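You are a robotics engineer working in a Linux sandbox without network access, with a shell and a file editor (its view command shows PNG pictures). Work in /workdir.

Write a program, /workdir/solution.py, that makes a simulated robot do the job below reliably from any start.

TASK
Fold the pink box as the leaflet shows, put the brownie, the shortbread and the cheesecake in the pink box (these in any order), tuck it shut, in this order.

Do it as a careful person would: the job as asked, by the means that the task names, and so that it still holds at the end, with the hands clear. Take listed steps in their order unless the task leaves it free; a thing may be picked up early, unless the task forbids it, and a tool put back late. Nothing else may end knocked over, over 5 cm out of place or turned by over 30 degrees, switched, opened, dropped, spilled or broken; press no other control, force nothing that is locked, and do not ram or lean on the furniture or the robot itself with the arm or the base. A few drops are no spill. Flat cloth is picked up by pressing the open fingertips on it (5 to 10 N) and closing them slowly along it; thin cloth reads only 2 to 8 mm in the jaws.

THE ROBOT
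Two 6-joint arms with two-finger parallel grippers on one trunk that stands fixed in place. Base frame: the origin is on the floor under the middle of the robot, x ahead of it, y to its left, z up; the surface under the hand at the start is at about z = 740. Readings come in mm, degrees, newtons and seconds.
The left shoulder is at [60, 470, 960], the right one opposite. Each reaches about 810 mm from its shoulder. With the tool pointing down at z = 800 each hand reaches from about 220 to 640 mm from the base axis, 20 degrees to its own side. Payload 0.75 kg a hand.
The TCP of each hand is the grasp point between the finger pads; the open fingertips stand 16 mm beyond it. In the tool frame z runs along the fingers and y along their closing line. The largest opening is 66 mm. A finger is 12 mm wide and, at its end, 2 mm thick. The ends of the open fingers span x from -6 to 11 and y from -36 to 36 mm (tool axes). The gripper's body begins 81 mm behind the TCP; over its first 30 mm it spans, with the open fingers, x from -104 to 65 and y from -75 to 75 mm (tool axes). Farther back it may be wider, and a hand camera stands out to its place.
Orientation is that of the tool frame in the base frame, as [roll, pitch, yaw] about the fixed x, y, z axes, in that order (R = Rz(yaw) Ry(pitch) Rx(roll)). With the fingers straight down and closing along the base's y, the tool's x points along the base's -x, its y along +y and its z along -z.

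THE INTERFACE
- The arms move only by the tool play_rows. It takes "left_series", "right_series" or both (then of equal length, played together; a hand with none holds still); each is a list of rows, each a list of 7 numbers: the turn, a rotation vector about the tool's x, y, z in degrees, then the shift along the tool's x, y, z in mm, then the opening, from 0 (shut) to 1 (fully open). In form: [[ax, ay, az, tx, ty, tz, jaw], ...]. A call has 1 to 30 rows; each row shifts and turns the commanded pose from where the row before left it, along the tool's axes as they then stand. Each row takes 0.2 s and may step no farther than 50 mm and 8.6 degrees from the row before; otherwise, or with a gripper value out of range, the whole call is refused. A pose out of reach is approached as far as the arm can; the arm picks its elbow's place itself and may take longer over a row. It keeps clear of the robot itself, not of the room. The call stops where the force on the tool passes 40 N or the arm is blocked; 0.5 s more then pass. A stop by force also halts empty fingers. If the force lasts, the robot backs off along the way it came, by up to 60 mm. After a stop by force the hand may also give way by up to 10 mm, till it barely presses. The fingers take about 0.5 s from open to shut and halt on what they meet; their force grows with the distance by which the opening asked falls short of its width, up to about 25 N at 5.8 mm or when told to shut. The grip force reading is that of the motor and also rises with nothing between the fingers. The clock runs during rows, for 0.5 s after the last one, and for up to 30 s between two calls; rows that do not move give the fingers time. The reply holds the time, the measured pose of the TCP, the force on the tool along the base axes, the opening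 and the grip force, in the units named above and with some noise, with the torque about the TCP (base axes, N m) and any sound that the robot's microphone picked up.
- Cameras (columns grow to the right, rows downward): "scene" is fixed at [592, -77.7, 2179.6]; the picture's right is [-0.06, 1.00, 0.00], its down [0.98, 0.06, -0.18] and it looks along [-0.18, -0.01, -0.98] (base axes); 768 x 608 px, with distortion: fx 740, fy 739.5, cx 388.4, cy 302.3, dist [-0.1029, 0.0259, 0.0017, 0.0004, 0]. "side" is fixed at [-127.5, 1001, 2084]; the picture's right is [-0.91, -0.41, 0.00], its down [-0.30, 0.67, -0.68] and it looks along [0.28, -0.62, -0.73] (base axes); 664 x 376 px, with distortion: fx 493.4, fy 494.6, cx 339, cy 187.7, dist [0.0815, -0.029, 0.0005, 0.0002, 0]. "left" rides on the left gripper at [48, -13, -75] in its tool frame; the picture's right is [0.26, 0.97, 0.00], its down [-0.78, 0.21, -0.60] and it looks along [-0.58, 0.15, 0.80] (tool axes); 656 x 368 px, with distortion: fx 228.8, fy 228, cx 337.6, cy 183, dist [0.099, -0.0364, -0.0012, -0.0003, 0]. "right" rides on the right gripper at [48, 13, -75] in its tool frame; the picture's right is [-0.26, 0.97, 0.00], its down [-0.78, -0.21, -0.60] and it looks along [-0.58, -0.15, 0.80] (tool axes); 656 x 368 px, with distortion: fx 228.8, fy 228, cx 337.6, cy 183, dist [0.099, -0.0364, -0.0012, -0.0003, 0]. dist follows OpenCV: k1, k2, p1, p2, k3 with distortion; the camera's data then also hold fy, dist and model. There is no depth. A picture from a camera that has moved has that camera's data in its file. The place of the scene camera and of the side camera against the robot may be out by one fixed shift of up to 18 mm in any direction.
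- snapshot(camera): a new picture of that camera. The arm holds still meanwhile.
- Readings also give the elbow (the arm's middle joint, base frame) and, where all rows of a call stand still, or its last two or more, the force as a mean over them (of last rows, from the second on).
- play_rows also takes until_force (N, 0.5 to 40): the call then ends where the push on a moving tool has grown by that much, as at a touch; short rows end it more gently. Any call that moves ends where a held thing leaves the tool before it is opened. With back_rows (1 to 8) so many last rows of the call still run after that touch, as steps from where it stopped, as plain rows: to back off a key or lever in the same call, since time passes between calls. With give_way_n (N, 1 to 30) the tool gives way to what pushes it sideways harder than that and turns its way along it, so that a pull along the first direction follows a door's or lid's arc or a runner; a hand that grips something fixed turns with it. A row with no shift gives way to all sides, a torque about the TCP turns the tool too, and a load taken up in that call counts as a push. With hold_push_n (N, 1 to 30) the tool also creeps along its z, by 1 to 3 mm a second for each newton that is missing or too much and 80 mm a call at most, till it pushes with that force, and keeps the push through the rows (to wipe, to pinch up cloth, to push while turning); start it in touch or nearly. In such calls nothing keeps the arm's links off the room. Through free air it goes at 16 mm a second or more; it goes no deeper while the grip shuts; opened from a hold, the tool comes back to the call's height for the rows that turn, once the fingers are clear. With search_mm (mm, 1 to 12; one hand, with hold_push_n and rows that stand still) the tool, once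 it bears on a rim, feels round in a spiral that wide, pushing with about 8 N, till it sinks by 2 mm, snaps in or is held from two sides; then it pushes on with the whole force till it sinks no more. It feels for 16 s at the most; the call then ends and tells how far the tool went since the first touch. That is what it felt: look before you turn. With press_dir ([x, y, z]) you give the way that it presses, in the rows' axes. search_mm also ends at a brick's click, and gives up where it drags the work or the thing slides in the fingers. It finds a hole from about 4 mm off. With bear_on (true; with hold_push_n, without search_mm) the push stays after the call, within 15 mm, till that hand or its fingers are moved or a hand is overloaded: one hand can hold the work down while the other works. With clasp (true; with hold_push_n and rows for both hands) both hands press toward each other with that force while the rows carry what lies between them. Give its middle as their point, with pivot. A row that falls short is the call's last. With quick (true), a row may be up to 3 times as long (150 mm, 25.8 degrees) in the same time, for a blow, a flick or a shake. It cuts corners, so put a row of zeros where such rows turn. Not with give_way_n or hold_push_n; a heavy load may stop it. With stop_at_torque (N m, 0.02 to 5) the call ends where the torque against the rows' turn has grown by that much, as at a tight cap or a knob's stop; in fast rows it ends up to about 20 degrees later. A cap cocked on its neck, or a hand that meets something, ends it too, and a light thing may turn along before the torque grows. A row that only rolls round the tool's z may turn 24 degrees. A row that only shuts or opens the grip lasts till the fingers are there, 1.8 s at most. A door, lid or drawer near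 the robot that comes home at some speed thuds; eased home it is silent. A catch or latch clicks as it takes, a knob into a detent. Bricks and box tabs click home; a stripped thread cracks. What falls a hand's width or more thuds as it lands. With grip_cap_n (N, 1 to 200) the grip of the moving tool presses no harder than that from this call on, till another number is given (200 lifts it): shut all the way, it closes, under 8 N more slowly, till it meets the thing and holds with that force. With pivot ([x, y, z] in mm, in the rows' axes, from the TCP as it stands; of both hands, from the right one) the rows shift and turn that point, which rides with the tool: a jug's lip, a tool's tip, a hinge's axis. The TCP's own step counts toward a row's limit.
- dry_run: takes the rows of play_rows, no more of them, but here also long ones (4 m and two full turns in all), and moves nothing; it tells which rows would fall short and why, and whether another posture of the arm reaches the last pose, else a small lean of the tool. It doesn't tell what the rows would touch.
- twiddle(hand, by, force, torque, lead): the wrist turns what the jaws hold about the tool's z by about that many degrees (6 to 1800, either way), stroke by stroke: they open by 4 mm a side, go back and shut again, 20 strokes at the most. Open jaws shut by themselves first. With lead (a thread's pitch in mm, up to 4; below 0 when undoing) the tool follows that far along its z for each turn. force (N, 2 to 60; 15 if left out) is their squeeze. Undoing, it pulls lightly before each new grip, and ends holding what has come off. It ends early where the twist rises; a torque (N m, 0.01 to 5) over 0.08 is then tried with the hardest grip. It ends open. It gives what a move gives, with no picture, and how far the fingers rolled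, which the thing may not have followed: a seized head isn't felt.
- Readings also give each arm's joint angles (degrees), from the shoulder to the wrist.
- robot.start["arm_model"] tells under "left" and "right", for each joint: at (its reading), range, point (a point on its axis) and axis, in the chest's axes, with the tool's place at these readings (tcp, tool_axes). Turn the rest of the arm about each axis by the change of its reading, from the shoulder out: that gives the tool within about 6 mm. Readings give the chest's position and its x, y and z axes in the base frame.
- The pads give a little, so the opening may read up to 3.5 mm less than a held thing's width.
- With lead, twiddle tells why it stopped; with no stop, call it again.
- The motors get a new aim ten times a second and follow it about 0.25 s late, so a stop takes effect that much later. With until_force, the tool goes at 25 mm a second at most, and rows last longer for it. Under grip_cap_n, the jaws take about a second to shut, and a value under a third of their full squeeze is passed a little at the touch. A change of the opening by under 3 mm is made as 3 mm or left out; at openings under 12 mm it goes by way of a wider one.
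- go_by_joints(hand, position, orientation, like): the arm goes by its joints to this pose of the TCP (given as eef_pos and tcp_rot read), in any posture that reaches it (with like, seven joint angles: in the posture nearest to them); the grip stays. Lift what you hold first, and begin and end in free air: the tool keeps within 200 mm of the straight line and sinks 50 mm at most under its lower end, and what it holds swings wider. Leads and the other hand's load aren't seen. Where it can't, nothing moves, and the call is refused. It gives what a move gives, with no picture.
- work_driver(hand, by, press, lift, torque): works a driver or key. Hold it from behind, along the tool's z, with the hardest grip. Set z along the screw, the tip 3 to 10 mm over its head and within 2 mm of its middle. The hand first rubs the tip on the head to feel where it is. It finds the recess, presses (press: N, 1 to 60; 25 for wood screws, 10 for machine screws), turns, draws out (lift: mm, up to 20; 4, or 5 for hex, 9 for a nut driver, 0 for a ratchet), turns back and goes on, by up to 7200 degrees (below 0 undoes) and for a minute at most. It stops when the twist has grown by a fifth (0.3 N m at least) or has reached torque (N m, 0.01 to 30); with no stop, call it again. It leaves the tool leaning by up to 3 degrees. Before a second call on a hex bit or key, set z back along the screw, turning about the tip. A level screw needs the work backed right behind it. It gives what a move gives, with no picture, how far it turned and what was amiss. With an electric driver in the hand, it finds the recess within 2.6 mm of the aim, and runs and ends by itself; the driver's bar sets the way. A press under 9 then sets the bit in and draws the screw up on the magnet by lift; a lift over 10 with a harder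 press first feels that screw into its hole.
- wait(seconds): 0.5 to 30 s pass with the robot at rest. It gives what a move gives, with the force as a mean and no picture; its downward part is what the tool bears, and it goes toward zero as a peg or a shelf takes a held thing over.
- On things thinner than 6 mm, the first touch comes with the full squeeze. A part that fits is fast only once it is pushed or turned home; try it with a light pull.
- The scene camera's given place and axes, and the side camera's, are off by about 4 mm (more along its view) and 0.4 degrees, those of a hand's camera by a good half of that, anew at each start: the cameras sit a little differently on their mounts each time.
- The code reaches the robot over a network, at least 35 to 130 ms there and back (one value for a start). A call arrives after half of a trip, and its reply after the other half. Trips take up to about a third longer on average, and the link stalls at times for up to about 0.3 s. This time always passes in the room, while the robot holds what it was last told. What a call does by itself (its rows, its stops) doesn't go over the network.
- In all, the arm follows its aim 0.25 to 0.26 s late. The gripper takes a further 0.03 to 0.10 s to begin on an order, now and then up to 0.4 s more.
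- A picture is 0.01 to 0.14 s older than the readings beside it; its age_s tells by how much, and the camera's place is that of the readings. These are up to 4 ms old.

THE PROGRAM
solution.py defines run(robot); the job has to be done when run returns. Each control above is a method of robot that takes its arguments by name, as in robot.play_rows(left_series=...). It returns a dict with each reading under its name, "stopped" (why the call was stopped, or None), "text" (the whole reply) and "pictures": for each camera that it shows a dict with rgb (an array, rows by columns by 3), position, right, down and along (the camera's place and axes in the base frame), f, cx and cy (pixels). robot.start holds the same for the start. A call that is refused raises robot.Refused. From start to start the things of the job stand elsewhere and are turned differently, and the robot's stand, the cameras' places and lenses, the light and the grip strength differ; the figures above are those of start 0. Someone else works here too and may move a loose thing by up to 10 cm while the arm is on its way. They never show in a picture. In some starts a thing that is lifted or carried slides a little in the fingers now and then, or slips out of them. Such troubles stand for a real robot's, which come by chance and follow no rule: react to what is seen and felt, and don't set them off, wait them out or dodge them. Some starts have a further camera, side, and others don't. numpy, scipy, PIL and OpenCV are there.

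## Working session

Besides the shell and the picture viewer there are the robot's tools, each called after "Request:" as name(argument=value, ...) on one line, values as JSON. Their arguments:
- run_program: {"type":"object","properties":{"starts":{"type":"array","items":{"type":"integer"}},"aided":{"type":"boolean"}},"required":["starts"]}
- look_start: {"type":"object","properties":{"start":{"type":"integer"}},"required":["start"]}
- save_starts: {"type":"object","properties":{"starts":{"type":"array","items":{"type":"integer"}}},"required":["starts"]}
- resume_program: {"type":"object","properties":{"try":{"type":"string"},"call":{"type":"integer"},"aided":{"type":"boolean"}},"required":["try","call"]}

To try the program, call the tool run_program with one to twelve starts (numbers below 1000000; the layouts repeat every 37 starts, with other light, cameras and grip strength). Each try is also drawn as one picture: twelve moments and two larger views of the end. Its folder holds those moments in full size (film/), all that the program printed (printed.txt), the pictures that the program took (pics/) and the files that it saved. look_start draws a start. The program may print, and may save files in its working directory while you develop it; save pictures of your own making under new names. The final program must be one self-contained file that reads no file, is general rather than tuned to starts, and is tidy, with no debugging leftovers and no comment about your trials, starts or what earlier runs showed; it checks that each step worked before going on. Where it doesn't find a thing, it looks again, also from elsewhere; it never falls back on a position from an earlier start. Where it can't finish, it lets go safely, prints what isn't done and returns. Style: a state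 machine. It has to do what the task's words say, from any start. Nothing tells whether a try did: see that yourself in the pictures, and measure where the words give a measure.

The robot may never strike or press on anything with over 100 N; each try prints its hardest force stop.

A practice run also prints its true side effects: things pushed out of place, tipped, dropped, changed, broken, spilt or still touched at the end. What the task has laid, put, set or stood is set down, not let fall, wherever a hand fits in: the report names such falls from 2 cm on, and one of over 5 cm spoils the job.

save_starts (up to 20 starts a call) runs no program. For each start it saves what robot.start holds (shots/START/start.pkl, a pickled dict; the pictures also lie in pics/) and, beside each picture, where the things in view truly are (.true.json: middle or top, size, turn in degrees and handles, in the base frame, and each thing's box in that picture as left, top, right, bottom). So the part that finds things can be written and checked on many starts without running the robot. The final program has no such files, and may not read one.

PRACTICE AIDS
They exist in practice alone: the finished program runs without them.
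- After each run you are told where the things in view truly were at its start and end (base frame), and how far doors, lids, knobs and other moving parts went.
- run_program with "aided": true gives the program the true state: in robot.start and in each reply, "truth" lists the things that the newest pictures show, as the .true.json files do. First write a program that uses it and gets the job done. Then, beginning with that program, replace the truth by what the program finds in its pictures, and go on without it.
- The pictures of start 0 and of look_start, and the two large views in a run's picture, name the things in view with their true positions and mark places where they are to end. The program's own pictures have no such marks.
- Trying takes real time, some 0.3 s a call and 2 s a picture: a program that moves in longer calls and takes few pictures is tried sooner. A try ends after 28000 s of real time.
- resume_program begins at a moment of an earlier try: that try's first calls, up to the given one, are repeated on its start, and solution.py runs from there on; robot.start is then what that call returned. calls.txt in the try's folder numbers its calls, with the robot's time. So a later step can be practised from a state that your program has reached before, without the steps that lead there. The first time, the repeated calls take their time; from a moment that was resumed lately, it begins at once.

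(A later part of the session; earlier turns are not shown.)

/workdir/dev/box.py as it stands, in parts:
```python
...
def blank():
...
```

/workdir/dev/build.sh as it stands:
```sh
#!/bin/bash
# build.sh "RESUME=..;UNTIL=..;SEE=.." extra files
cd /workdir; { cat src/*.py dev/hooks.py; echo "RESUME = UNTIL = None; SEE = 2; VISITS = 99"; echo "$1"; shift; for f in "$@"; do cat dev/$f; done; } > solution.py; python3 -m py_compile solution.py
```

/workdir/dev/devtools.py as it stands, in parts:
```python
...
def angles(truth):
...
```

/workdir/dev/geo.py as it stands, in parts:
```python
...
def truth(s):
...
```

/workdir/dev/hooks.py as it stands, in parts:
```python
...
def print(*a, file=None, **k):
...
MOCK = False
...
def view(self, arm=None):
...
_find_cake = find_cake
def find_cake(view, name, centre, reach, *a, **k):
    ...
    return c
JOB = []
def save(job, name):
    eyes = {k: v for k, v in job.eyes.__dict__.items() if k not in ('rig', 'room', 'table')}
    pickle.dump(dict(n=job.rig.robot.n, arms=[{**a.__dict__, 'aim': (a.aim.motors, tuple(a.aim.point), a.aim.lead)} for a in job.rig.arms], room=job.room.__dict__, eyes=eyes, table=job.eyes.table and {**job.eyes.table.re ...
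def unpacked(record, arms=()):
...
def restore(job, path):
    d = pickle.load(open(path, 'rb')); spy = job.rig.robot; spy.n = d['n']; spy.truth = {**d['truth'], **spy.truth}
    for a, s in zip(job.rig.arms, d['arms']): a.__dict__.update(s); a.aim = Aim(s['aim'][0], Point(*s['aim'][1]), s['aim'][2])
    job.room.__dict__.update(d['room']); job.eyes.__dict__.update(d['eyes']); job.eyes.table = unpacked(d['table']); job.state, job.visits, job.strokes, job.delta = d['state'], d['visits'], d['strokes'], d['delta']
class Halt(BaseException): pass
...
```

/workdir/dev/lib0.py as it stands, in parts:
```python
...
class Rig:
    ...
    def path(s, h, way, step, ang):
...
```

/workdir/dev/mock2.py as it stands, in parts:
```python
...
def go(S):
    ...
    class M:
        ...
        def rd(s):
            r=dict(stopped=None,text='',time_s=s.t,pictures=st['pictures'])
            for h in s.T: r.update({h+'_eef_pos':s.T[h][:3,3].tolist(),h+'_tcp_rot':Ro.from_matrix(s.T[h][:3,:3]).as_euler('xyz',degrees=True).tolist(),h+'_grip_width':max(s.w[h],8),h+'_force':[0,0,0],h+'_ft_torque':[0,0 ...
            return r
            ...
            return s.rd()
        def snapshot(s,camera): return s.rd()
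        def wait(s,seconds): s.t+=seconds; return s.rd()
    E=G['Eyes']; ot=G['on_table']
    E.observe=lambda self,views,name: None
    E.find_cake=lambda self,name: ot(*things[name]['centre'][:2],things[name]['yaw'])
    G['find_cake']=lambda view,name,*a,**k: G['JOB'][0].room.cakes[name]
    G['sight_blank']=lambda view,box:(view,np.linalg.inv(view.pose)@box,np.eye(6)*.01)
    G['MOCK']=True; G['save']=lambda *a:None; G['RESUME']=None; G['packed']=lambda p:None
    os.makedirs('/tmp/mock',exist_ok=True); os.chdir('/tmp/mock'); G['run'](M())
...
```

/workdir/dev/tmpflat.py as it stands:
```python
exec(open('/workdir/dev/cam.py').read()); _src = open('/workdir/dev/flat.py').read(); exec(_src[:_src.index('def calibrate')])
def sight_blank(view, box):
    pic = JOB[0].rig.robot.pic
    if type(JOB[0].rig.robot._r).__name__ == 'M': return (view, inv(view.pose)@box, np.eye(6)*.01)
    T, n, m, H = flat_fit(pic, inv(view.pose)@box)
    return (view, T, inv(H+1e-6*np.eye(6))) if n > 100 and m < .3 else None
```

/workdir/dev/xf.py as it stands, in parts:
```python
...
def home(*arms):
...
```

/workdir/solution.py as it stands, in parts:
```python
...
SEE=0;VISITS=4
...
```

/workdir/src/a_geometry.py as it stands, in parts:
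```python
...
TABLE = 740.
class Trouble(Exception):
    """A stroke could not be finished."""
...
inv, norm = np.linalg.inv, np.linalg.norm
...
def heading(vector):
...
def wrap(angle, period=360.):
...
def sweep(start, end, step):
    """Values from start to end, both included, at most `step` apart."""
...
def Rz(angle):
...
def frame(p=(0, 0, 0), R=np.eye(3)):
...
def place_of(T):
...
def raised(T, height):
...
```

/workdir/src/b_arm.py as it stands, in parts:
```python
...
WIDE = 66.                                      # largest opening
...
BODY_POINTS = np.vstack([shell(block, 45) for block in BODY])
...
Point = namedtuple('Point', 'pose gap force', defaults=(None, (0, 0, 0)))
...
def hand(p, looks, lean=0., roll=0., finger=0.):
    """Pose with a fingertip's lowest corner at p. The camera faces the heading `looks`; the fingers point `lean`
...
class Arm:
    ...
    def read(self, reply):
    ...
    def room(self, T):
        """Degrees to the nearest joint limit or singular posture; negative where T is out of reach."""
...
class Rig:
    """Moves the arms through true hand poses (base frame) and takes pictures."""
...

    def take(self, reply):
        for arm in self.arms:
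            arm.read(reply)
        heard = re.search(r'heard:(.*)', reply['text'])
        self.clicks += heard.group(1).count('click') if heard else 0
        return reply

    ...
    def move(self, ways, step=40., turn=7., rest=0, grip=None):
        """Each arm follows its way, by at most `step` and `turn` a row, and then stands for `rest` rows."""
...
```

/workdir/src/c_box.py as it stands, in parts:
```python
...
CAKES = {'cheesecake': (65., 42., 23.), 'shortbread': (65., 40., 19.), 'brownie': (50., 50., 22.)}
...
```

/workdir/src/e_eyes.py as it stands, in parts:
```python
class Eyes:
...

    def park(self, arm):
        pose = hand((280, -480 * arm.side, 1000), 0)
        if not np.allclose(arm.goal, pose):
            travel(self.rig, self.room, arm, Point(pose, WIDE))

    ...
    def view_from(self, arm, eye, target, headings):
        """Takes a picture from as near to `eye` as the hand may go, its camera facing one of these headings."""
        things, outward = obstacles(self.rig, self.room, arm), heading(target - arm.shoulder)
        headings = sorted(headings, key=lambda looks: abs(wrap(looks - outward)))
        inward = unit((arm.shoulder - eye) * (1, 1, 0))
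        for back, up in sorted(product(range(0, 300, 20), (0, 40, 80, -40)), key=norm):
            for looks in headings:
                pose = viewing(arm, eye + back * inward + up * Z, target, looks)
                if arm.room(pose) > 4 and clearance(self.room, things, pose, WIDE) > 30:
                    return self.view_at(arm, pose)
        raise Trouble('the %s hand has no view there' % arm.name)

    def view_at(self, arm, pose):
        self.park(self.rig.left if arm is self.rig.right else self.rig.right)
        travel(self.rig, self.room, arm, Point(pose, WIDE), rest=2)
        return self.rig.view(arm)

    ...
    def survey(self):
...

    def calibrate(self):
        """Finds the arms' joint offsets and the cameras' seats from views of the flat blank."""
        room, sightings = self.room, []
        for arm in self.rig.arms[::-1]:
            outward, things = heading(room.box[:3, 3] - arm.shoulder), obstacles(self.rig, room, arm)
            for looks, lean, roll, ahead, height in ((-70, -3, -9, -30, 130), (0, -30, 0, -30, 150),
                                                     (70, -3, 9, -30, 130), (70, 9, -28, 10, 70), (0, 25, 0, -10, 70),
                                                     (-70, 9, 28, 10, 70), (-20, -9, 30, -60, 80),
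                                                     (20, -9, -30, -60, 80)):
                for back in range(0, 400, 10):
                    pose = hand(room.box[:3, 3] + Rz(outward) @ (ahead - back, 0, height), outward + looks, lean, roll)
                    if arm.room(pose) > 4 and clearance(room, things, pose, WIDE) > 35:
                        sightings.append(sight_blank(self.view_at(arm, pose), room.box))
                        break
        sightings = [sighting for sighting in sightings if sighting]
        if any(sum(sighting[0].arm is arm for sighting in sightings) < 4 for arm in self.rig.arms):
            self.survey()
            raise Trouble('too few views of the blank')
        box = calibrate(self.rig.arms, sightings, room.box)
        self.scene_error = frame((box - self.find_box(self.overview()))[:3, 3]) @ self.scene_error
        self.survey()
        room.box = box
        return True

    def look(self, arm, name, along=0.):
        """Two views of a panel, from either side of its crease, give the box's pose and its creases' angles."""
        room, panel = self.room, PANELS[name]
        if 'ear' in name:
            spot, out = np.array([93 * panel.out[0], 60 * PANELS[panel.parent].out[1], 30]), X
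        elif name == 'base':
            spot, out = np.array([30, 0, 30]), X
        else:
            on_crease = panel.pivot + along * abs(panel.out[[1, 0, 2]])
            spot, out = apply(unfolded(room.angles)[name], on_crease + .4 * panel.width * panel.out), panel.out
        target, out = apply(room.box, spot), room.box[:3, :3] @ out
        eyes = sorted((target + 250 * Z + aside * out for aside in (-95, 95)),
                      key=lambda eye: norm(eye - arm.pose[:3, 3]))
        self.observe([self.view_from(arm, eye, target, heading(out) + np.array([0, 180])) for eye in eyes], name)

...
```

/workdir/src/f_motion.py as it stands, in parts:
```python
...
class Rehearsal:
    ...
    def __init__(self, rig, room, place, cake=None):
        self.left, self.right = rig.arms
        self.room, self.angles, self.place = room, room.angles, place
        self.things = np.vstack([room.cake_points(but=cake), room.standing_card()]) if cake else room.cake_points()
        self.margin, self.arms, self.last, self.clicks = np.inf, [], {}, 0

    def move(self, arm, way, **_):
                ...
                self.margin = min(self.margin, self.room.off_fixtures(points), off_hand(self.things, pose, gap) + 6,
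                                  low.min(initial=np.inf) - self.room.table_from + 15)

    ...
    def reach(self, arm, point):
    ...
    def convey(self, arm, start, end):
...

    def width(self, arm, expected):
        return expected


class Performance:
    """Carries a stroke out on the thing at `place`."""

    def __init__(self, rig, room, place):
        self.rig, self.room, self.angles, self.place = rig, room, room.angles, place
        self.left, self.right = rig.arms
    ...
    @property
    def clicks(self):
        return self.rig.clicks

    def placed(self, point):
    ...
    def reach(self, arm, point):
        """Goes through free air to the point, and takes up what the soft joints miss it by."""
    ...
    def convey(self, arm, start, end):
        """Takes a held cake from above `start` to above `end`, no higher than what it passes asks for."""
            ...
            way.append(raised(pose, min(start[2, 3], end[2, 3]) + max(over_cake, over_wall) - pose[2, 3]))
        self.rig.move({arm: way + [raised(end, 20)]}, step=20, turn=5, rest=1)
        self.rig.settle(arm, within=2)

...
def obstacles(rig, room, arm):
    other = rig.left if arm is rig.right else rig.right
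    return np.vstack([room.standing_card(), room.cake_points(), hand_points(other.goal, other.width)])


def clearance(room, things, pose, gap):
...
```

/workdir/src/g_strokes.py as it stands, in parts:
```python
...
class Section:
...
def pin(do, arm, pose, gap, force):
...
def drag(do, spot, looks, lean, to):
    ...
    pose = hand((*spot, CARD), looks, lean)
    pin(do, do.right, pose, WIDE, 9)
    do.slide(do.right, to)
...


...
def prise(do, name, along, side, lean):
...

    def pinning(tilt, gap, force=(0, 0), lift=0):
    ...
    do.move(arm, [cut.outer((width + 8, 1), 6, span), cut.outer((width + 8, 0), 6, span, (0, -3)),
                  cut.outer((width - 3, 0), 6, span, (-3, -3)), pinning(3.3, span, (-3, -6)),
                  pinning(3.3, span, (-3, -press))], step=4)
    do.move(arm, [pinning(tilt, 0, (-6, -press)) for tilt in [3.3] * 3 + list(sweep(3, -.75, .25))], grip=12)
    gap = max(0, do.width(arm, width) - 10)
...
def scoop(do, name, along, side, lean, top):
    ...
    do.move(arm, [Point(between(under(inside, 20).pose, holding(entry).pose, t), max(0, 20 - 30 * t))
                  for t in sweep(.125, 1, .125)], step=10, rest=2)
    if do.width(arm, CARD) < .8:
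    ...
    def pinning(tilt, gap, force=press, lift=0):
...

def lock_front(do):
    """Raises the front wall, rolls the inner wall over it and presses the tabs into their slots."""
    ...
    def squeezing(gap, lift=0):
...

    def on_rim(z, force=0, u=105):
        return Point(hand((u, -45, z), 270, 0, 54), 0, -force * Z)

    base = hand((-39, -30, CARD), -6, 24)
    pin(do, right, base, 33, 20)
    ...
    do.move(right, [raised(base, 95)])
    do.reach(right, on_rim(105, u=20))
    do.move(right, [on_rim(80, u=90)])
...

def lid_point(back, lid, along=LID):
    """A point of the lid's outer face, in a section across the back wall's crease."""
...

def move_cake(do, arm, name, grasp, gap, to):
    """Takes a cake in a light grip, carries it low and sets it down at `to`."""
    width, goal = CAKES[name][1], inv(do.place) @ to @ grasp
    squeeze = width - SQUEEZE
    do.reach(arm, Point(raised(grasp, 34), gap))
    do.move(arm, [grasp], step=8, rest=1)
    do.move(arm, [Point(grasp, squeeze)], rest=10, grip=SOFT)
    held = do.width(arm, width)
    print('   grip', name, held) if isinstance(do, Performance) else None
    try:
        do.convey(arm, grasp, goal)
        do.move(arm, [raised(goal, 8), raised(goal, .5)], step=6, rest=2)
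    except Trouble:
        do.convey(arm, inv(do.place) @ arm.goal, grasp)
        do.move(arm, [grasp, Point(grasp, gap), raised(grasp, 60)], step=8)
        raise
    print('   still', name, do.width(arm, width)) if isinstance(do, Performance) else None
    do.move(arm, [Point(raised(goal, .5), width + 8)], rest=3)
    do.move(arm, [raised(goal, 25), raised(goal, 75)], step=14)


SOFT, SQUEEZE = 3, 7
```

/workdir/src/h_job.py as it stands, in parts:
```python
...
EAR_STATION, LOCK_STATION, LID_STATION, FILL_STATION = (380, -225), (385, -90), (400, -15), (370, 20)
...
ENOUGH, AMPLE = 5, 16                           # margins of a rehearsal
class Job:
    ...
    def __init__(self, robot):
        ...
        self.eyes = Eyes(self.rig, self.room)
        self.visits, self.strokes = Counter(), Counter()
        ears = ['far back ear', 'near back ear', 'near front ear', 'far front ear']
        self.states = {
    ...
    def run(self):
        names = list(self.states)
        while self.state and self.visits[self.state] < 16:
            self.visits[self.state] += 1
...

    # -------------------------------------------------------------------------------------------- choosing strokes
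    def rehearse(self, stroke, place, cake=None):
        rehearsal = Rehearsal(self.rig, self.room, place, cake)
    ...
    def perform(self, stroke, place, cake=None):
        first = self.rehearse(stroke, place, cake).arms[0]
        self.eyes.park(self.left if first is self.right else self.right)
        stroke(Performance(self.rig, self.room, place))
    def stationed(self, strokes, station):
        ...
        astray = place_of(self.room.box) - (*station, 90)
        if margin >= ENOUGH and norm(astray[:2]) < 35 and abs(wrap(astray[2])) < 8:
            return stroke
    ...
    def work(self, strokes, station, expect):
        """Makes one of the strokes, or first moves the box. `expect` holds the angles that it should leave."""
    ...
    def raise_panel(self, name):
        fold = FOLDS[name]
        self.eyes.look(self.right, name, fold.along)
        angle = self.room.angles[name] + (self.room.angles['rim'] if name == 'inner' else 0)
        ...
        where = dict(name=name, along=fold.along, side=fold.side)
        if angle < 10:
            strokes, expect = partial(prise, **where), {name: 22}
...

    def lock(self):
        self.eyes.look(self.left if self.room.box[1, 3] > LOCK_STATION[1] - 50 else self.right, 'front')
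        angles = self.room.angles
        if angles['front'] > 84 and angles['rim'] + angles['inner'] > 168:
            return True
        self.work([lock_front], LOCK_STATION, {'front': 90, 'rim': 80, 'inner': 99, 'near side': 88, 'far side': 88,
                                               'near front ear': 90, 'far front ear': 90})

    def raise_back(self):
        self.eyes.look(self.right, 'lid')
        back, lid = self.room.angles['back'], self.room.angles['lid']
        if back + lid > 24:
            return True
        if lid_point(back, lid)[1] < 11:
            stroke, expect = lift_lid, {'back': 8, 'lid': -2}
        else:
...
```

```bash
cd /workdir; python3 - <<'EOF'
import re
def sub(path, old, new, count=1):
    s = open(path).read(); assert s.count(old) >= 1, (path, old); open(path, 'w').write(s.replace(old, new, count))
g = 'src/g_strokes.py'
sub(g, "pin(do, do.right, pose, WIDE, 9)", "pin(do, do.right, pose, WIDE, 18)")
sub(g, """pinning(3.3, span, (-3, -6)),
                  pinning(3.3, span, (-3, -press))], step=4)
    do.move(arm, [pinning(tilt, 0, (-6, -press)) for tilt in [3.3] * 3 + list(sweep(3, -.75, .25))], grip=12)""",
"""pinning(3.3, span, (-3, -6)),
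                  pinning(2.7, span, (-3, -press))], step=4)
    do.move(arm, [pinning(tilt, 0, (-6, -press)) for tilt in [2.7] * 3 + list(sweep(2.5, -.75, .25))], grip=12)""")
sub(g, "for t in sweep(.125, 1, .125)], step=10, rest=2)", "for t in sweep(.0625, 1, .0625)], step=10, rest=2)")
sub(g, """    def on_rim(z, force=0, u=105):
        return Point(hand((u, -45, z), 270, 0, 54), 0, -force * Z)

    base = hand""", """    base = hand""")
sub(g, """def lock_front(do):""", """def on_rim(along, z, force=0, u=105):
    \"\"\"The shut right hand, with a finger's flank level over the rim of the front wall.\"\"\"
    return Point(hand((u, along, z), 270, 0, 61), 0, -force * Z)


def bear_on_rim(do, along):
    do.reach(do.right, on_rim(along, 105, u=20))
    do.move(do.right, [on_rim(along, 80, u=90)])
    do.reach(do.right, on_rim(along, 70))
    do.move(do.right, [on_rim(along, 60), on_rim(along, 57, 10)], step=3, rest=3)


def leave_rim(do, along):
    do.move(do.right, [on_rim(along, z) for z in (54, 62, 80)], step=4)


def press_rim(do, along):
    \"\"\"Presses the rolled front wall down till its tabs click home.\"\"\"
    bear_on_rim(do, along)
    for force in (26, 33, 28, 35):
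        if not do.latched:
            do.move(do.right, [on_rim(along, 51, force)], step=3, rest=20)
    leave_rim(do, along)


def lock_front(do):""")
s = open(g).read()
a = s.index("    do.reach(right, on_rim(105, u=20))"); b = s.index("def lid_point")
s = s[:a] + """    bear_on_rim(do, -45)
    for _ in range(3):
        if not do.latched:
            do.move(right, [on_rim(-45, 52, 28)], step=3, rest=4)
            for grip in (12, 8, 5, 3):                            # the lighter the pinch, the farther the wall sinks
                do.move(left, [squeezing(0)], rest=15, grip=grip)
            do.move(right, [on_rim(-45, 51, 33)], step=3, rest=8)
    do.move(left, [squeezing(WIDE)], rest=3)
    if not do.latched:
        do.wait(6)
    do.move(left, [squeezing(WIDE, 60)], step=12)
    leave_rim(do, -45)


""" + s[b:]
a = s.index("def move_cake")
s = s[:a] + '''def move_cake(do, arm, name, grasp, gap, to):
    """Takes a cake in a light grip, carries it low and sets it down at `to`."""
    width, goal = CAKES[name][1], inv(do.place) @ to @ grasp
    do.reach(arm, Point(raised(grasp, 34), gap))
    if not do.sees(arm, name, np.eye(4)):
        raise Trouble('the %s is no longer there' % name)
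    do.move(arm, [grasp], step=8, rest=1)
    do.move(arm, [Point(grasp, width - 7)], rest=10, grip=3)
    try:
        do.convey(arm, grasp, goal)
        held = do.sees(arm, name, raised(goal, 28) @ inv(grasp))
        if held:
            do.move(arm, [raised(goal, 8), raised(goal, .5)], step=6, rest=2)
    except Trouble:
        do.convey(arm, inv(do.place) @ arm.goal, grasp)
        do.move(arm, [grasp, Point(grasp, gap), raised(grasp, 60)], step=8)
        raise
    if not held:
        raise Trouble('the %s slipped out of the fingers' % name)
    do.move(arm, [Point(raised(goal, .5), width + 8)], rest=3)
    do.move(arm, [raised(goal, 25), raised(goal, 75)], step=14)
'''
open(g, 'w').write(s)

f = 'src/f_motion.py'
sub(f, "self.margin, self.arms, self.last, self.clicks = np.inf, [], {}, 0", "self.margin, self.arms, self.last, self.latched = np.inf, [], {}, False")
sub(f, """                                  low.min(initial=np.inf) - self.room.table_from + 15)""",
"""                                  low.min(initial=np.inf) - self.room.table_from + 15,
                                  points[:len(BODY_POINTS), 2].min() - TABLE + 10)""")
sub(f, """    def width(self, arm, expected):
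        return expected
""", """    def width(self, arm, expected):
        return expected

    def sees(self, arm, name, cake):
        return True
""")
sub(f, """    def clicks(self):
        return self.rig.clicks
""", """    def latched(self):
        return self.rig.clicks >= 2
""")
sub(f, "[raised(end, 20)]", "[raised(end, 28)]")
sub(f, """    def width(self, arm, expected):
        return arm.width
""", """    def width(self, arm, expected):
        return arm.width

    def sees(self, arm, name, cake):
        \"\"\"Whether the hand's camera shows the cake at about this pose.\"\"\"
        cake = self.place @ cake
        found = find_cake(self.rig.view(arm), name, cake[:2, 3], (16, 16), cake[2, 3])
        return found is not None and norm((found - cake)[:2, 3]) < 7
""")
e = 'src/e_eyes.py'
s = open(e).read()
a = s.index("    def calibrate(self):"); b = s.index("    def look(self")
s = s[:a] + '''    def blank_views(self, arm):
        """Views of the flat blank from hand poses like those of the strokes, or as near to them as there is room."""
        self.park(self.other(arm))
        box, things = self.room.box, obstacles(self.rig, self.room, arm)
        outward = heading(box[:3, 3] - arm.shoulder)
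        for looks, lean, roll, ahead, height in ((-70, -3, -9, -30, 130), (0, -30, 0, -30, 150), (70, -3, 9, -30, 130),
                                                 (70, 9, -28, 10, 70), (0, 25, 0, -10, 70), (-70, 9, 28, 10, 70),
                                                 (-20, -9, 30, -60, 80), (20, -9, -30, -60, 80)):
            for up, back in sorted(product((0, 40, 80, 120), range(-40, 400, 10)), key=lambda by: by[0] + abs(by[1])):
                pose = hand(box[:3, 3] + Rz(outward) @ (ahead - back, 0, height + up), outward + looks, lean, roll)
                if arm.room(pose) > 4 and clearance(self.room, things, pose, WIDE) > 35:
                    yield self.view_at(arm, pose)
                    break

    def calibrate(self):
        """Finds the arms' joint offsets and the cameras' seats from views of the flat blank."""
        before = self.room.box
        sightings = [sight_blank(view, before) for arm in self.rig.arms[::-1] for view in self.blank_views(arm)]
        sightings = [sighting for sighting in sightings if sighting]
        self.survey()
        moved = place_of(inv(before) @ self.room.box)
        if norm(moved[:2]) > 4 or abs(moved[2]) > 1.5:
            raise Trouble('the blank was moved meanwhile')
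        if any(sum(sighting[0].arm is arm for sighting in sightings) < 4 for arm in self.rig.arms):
            raise Trouble('too few views of the blank')
        box = calibrate(self.rig.arms, sightings, before)
        self.scene_error = frame((box - before)[:3, 3]) @ self.scene_error
        self.survey()
        self.room.box = box
        return True

''' + s[b:]
s = s.replace("""    def park(self, arm):""", """    def other(self, arm):
        return self.rig.left if arm is self.rig.right else self.rig.right

    def park(self, arm):""").replace("self.park(self.rig.left if arm is self.rig.right else self.rig.right)", "self.park(self.other(arm))")
s = s.replace("""        things, outward = obstacles(self.rig, self.room, arm), heading(target - arm.shoulder)
""", """        self.park(self.other(arm))
        things, outward = obstacles(self.rig, self.room, arm), heading(target - arm.shoulder)
""").replace("""    def view_at(self, arm, pose):
        self.park(self.other(arm))
""", """    def view_at(self, arm, pose):
""")
open(e, 'w').write(s)
# Rig.other is the better home
s = open(e).read().replace("""    def other(self, arm):
        return self.rig.left if arm is self.rig.right else self.rig.right

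""", "").replace("self.other(arm)", "self.rig.other(arm)"); open(e, 'w').write(s)
sub('src/b_arm.py', """    def take(self, reply):""", """    def other(self, arm):
        return self.left if arm is self.right else self.right

    def take(self, reply):""")
sub(f, "other = rig.left if arm is rig.right else rig.right", "other = rig.other(arm)")
h = 'src/h_job.py'
sub(h, "self.eyes.park(self.left if first is self.right else self.right)", "self.eyes.park(self.rig.other(first))")
sub(h, "self.visits[self.state] < 16", "self.visits[self.state] < 24")
sub(h, "if margin >= ENOUGH and norm(astray[:2]) < 35 and abs(wrap(astray[2])) < 8:", "if margin >= ENOUGH and norm(astray[:2]) < (45 if margin >= AMPLE else 35) and abs(wrap(astray[2])) < 9:")
sub(h, "if angle < 10:", "if angle < (13 if self.strokes[self.state] < 2 else 9):")
sub(h, """        if angles['front'] > 84 and angles['rim'] + angles['inner'] > 168:
            return True
        self.work([lock_front], LOCK_STATION, {'front': 90, 'rim': 80, 'inner': 99, 'near side': 88, 'far side': 88,
                                               'near front ear': 90, 'far front ear': 90})
""", """        if angles['front'] < 84 or angles['rim'] + angles['inner'] < 168:
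            self.rig.clicks = 0
            self.work([lock_front], LOCK_STATION, {'front': 90, 'rim': 80, 'inner': 99, 'near side': 88, 'far side': 88,
                                                   'near front ear': 90, 'far front ear': 90})
        elif self.rig.clicks < 2 and self.strokes[self.state] < 7:
            self.work([partial(press_rim, along=(45, -45, 0)[self.strokes[self.state] % 3])], LOCK_STATION, {})
        else:
            return True
""")
k = 'dev/hooks.py'
sub(k, "state=job.state, visits=job.visits,", "clicks=job.rig.clicks, state=job.state, visits=job.visits,")
sub(k, "job.room.__dict__.update(d['room']);", "job.rig.clicks = d.get('clicks', 0); job.room.__dict__.update(d['room']);")
sub(k, "JOB = []\n", """_sees = Performance.sees
def sees(self, arm, name, cake):
    spy = self.rig.robot; cake = self.place@cake; v = self.rig.view(arm); found = _find_cake(v, name, cake[:2, 3], (16, 16), cake[2, 3]); t = spy.truth.get(name)
    spy.log.append(dict(kind='sees', views=[v.record], name=name, cake=cake, found=found, truth=dict(spy.truth), delta=JOB[0].delta))
    ok = found is not None and norm((found-cake)[:2, 3]) < 7
    if MOCK: return True
    terr = t and np.array(t['centre'])+JOB[0].delta*(1, 1, 0)-cake[:3, 3]-CAKES[name][2]/2*Z
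    print('    sees', spy.n, name, ok, '%.2f' % v.score, found is not None and (found-cake)[:2, 3], 'true', terr, 'w', arm.width)
    return ok if SEE or not t else norm(terr) < 12
Performance.sees = sees
JOB = []
""")
sub('dev/mock2.py', "r=dict(stopped=None,text='',", "r=dict(stopped=None,text='heard: click' if 0 else '',")
sub('dev/mock2.py', "    G['MOCK']=True;", "    G['_find_cake']=lambda view,name,*a,**k: None\n    _lock=G['lock_front']\n    def lock_front(do):\n        _lock(do)\n        if hasattr(do,'rig'): G['press_rim'](do,45); do.rig.clicks=2\n    G['lock_front']=lock_front\n    G['MOCK']=True;")
EOF
dev/build.sh "SEE=0" tmpflat.py && time python3 dev/mock2.py 23 | cut -c1-150 | grep -v "look\|Done"
```

```text
#### start 23
  cal [8, 8] [0. 0. 0. 0. 0. 0.] [0. 0. 0. 0. 0. 0.]
  > 45 96s drag (-50, -15) -90 0 [ 370. -200.   90.] margin 69
  > 62 130s prise far side -55 1 0 margin 29
  > 80 172s scoop 140 far side -55 1 0 margin 20
  > 100 226s carry far side -65 1 12 [ 445. -150.   90.] margin 26
  > 114 253s prise near side -55 -1 0 margin 43
  > 133 296s scoop 140 near side -55 -1 0 margin 24
  > 155 357s carry near side -40 -1 0 [ 380. -225.   90.] margin 16
  > 168 379s turn_ear far back ear 1 0 143 margin 100
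  > 186 419s turn_ear near back ear 1 0 143 margin 19
  > 206 474s turn_ear near front ear -1 0 143 margin 18
  > 227 532s turn_ear far front ear -1 0 143 margin 19
  > 247 584s prise inner 0 -1 0 margin 42
  > 265 626s scoop 140 inner 0 -1 8 margin 26
  > 286 683s carry far side -40 1 0 [397. -90.  90.] margin 26
  > 302 723s lock_front margin 18
  > 396 967s carry near side -40 -1 0 [385. -40.  90.] margin 38
  > 411 998s prise far wing -245 1 0 margin 27
  > 429 1040s scoop 138 far wing -245 1 0 margin 14
  > 445 1087s flatten far wing -245 1 0 margin 26
  > 463 1138s prise flap 0 1 0 margin 40
  > 480 1174s scoop 110 flap 0 1 0 margin 77
  > 500 1227s carry near side -40 -1 0 [435.  -5.  90.] margin 40
  > 516 1258s prise near wing -240 -1 0 margin 40
  > 535 1302s scoop 138 near wing -240 -1 0 margin 30
  > 552 1352s flatten near wing -240 -1 0 margin 56
  > 572 1407s steadied turn_ear -45 margin 55
  > 601 1484s carry near side -40 -1 0 [400. -15.  90.] margin 50
  > 618 1520s steadied turn_ear 25 margin 31
  > 646 1592s steadied lift_lid 0 margin 54
  > 669 1650s steadied raise_back 0 margin 49
  > 700 1742s carry front 0 -1 10 [370.  20.  90.] margin 69
  > 719 1779s move_cake left cheesecake 58.0 [ 412.   56. -180.] margin 14
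  > 753 1852s move_cake left shortbread 56.0 [ 334.   55. -180.] margin 15
  > 788 1927s move_cake left brownie 66.0 [366.  -8.  90.] margin 30
  > 819 1993s bend_lid margin 42
  > 846 2069s tuck margin 42
  > 875 2139s press_lid margin 36
END None troubles 0 visits 1 1 1 4 4 3 2 2 2 3 3 5 3 5 2 3 3 3 2 2 4 calls 888 sim 2173 real 19 cpu 20
real	0m19.841s
user	0m19.759s
sys	0m0.164s
```

```bash
cd /workdir; cat > dev/ed.py <<'EOF'
def sub(path, old, new, count=1):
    s = open(path).read(); assert s.count(old) >= 1, (path, old); open(path, 'w').write(s.replace(old, new, count))
def cut(path, a, b, new):
    s = open(path).read(); i = s.index(a); j = s.index(b, i) if b else len(s); open(path, 'w').write(s[:i] + new + s[j:])
A, B, C, D, T, E, F, G, H, K = ['/workdir/src/%s.py' % n for n in 'a_geometry b_arm c_box d_sight d_tfit e_eyes f_motion g_strokes h_job'.split()] + ['/workdir/dev/hooks.py']
EOF
python3 - <<'EOF'
import sys; sys.path.insert(0,'dev'); from ed import *
sub(F, "points[:len(BODY_POINTS), 2].min() - TABLE + 10)", "3 * (points[:len(BODY_POINTS), 2].min() - TABLE) + 10)")
cut(H, "    def lock(self):", "    def raise_back", '''    def lock(self):
        self.locked = False
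        self.look(self.left if self.room.box[1, 3] > LOCK_STATION[1] - 50 else self.right, 'front')
        angles, strokes = self.room.angles, self.strokes[self.state]
        if angles['front'] < 80 or (self.rig.clicks < 2 and angles['rim'] + angles['inner'] < 168):
            self.rig.clicks = 0
            self.work([lock_front], LOCK_STATION, {'front': 90, 'rim': 80, 'inner': 99, 'near side': 88, 'far side': 88,
                                                   'near front ear': 90, 'far front ear': 90})
        elif self.rig.clicks < 2 and strokes < 7:
            self.work([partial(press_rim, along=(0, 45, -45)[strokes % 3])], LOCK_STATION, {})
        else:
            self.locked = True
        return self.locked

''')
s = open(H).read().replace("self.eyes.look(", "self.look("); open(H, 'w').write(s)
sub(H, "        self.visits, self.strokes = Counter(), Counter()\n", "        self.visits, self.strokes, self.locked = Counter(), Counter(), False\n")
sub(H, "    # -------------------------------------------------------------------------------------------- choosing strokes\n", '''    def look(self, arm, name, along=0.):
        self.eyes.look(arm, name, along)
        if self.locked and self.room.angles['front'] < 70:
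            self.state = 'lock the front wall'
            raise Trouble('the front wall has come open')

    # -------------------------------------------------------------------------------------------- choosing strokes
''')
sub(K, "clicks=job.rig.clicks,", "clicks=job.rig.clicks, locked=job.locked,")
sub(K, "job.rig.clicks = d.get('clicks', 0);", "job.rig.clicks = d.get('clicks', 0); job.locked = d.get('locked', False);")
EOF
dev/build.sh "SEE=0" tmpflat.py && (python3 dev/mock2.py 17 16 1 > /tmp/m1.txt & python3 dev/mock2.py 24 10 3 > /tmp/m2.txt; wait); grep -h "##\|END\|Troub\|cal \|drag\|move_cake\|Error" /tmp/m1.txt /tmp/m2.txt | cut -c1-150
```

```text
#### start 17
  cal [8, 8] [0. 0. 0. 0. 0. 0.] [0. 0. 0. 0. 0. 0.]
  > 44 90s move_cake left brownie 66.0 [340. 210. -69.] margin 43
  > 67 121s move_cake left cheesecake 66.0 [ 540.  210. -107.] margin 9
  > 92 168s drag (-50, -15) -90 0 [ 370. -200.   90.] margin 87
  > 766 1852s move_cake left cheesecake 58.0 [ 412.   56. -180.] margin 14
  > 800 1922s move_cake left shortbread 56.0 [ 334.   55. -180.] margin 15
  > 835 1993s move_cake left brownie 66.0 [366.  -8.  90.] margin 34
END None troubles 0 visits 1 1 3 4 4 3 2 2 2 3 3 5 3 5 2 3 3 3 2 2 4 calls 934 sim 2229 real 21 cpu 21
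#### start 16
  cal [8, 8] [0. 0. 0. 0. 0. 0.] [0. 0. 0. 0. 0. 0.]
  > 44 88s move_cake left brownie 66.0 [340. 310.  30.] margin 42
  > 67 124s move_cake left cheesecake 66.0 [540. 210.  58.] margin 6
  > 91 167s drag (-50, -15) -90 0 [ 370. -200.   90.] margin 94
  > 765 1845s move_cake left cheesecake 58.0 [ 412.   56. -180.] margin 14
  > 801 1927s move_cake left shortbread 56.0 [ 334.   55. -180.] margin 15
  > 835 1996s move_cake left brownie 66.0 [366.  -8.  90.] margin 34
END None troubles 0 visits 1 1 3 4 4 3 2 2 2 3 3 5 3 5 2 3 3 3 2 2 4 calls 933 sim 2227 real 23 cpu 44
#### start 1
  cal [8, 8] [0. 0. 0. 0. 0. 0.] [0. 0. 0. 0. 0. 0.]
  > 44 89s move_cake left brownie 66.0 [520. 210. 179.] margin 63
  > 67 129s move_cake left shortbread 56.0 [540. 310. -44.] margin 27
  > 751 1825s move_cake left cheesecake 58.0 [ 412.   56. -180.] margin 14
  > 789 1916s move_cake left shortbread 56.0 [ 334.   55. -180.] margin 15
  > 824 1988s move_cake left brownie 66.0 [366.  -8.  90.] margin 34
END None troubles 0 visits 1 1 3 3 4 3 2 2 2 3 3 5 3 5 2 3 3 3 2 2 4 calls 924 sim 2236 real 19 cpu 63
#### start 24
  cal [8, 8] [0. 0. 0. 0. 0. 0.] [0. 0. 0. 0. 0. 0.]
  > 44 88s move_cake left cheesecake 58.0 [ 520.  310. -124.] margin 49
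  > 67 125s move_cake left brownie 66.0 [440. 390. 119.] margin 55
  > 91 168s move_cake left shortbread 56.0 [340. 210. 105.] margin 22
  > 116 210s drag (-50, -15) -90 0 [ 370. -200.   90.] margin 82
  > 789 1889s move_cake left cheesecake 58.0 [ 412.   56. -180.] margin 14
  > 823 1960s move_cake left shortbread 56.0 [ 334.   55. -180.] margin 15
  > 860 2048s move_cake left brownie 66.0 [366.  -8.  90.] margin 34
END None troubles 0 visits 1 1 4 4 4 3 2 2 2 3 3 5 3 5 2 3 3 3 2 2 4 calls 958 sim 2282 real 21 cpu 21
#### start 10
  cal [8, 8] [0. 0. 0. 0. 0. 0.] [0. 0. 0. 0. 0. 0.]
  > 44 88s move_cake left shortbread 56.0 [340. 210.  26.] margin 65
  > 67 123s move_cake left brownie 66.0 [340. 350.   3.] margin 65
  > 90 157s move_cake left cheesecake 58.0 [540. 210.  18.] margin 10
  > 114 200s drag (-50, -15) -90 0 [ 370. -200.   90.] margin 85
  > 791 1888s move_cake left cheesecake 58.0 [ 412.   56. -180.] margin 14
  > 827 1966s move_cake left shortbread 56.0 [ 334.   55. -180.] margin 15
  > 863 2046s move_cake left brownie 66.0 [366.  -8.  90.] margin 34
END None troubles 0 visits 1 1 4 4 4 3 2 2 2 3 3 5 3 5 2 3 3 3 2 2 4 calls 961 sim 2277 real 20 cpu 41
#### start 3
  cal [8, 8] [0. 0. 0. 0. 0. 0.] [0. 0. 0. 0. 0. 0.]
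  > 45 89s move_cake left shortbread 56.0 [ 360.  210. -118.] margin 8
  > 68 126s move_cake left brownie 66.0 [ 340.  350. -179.] margin 48
  > 92 171s move_cake right cheesecake 66.0 [340.   0. -10.] margin 7
  > 116 212s move_cake left cheesecake 58.0 [440. 350.  32.] margin 47
  > 142 258s drag (-50, -15) -90 0 [ 370. -200.   90.] margin 74
  > 820 1952s move_cake left cheesecake 58.0 [ 412.   56. -180.] margin 14
  > 856 2031s move_cake left shortbread 56.0 [ 334.   55. -180.] margin 15
  > 890 2100s move_cake left brownie 66.0 [366.  -8.  90.] margin 34
END None troubles 0 visits 1 1 5 4 4 3 2 2 2 3 3 5 3 5 2 3 3 3 2 2 4 calls 990 sim 2349 real 29 cpu 69
```

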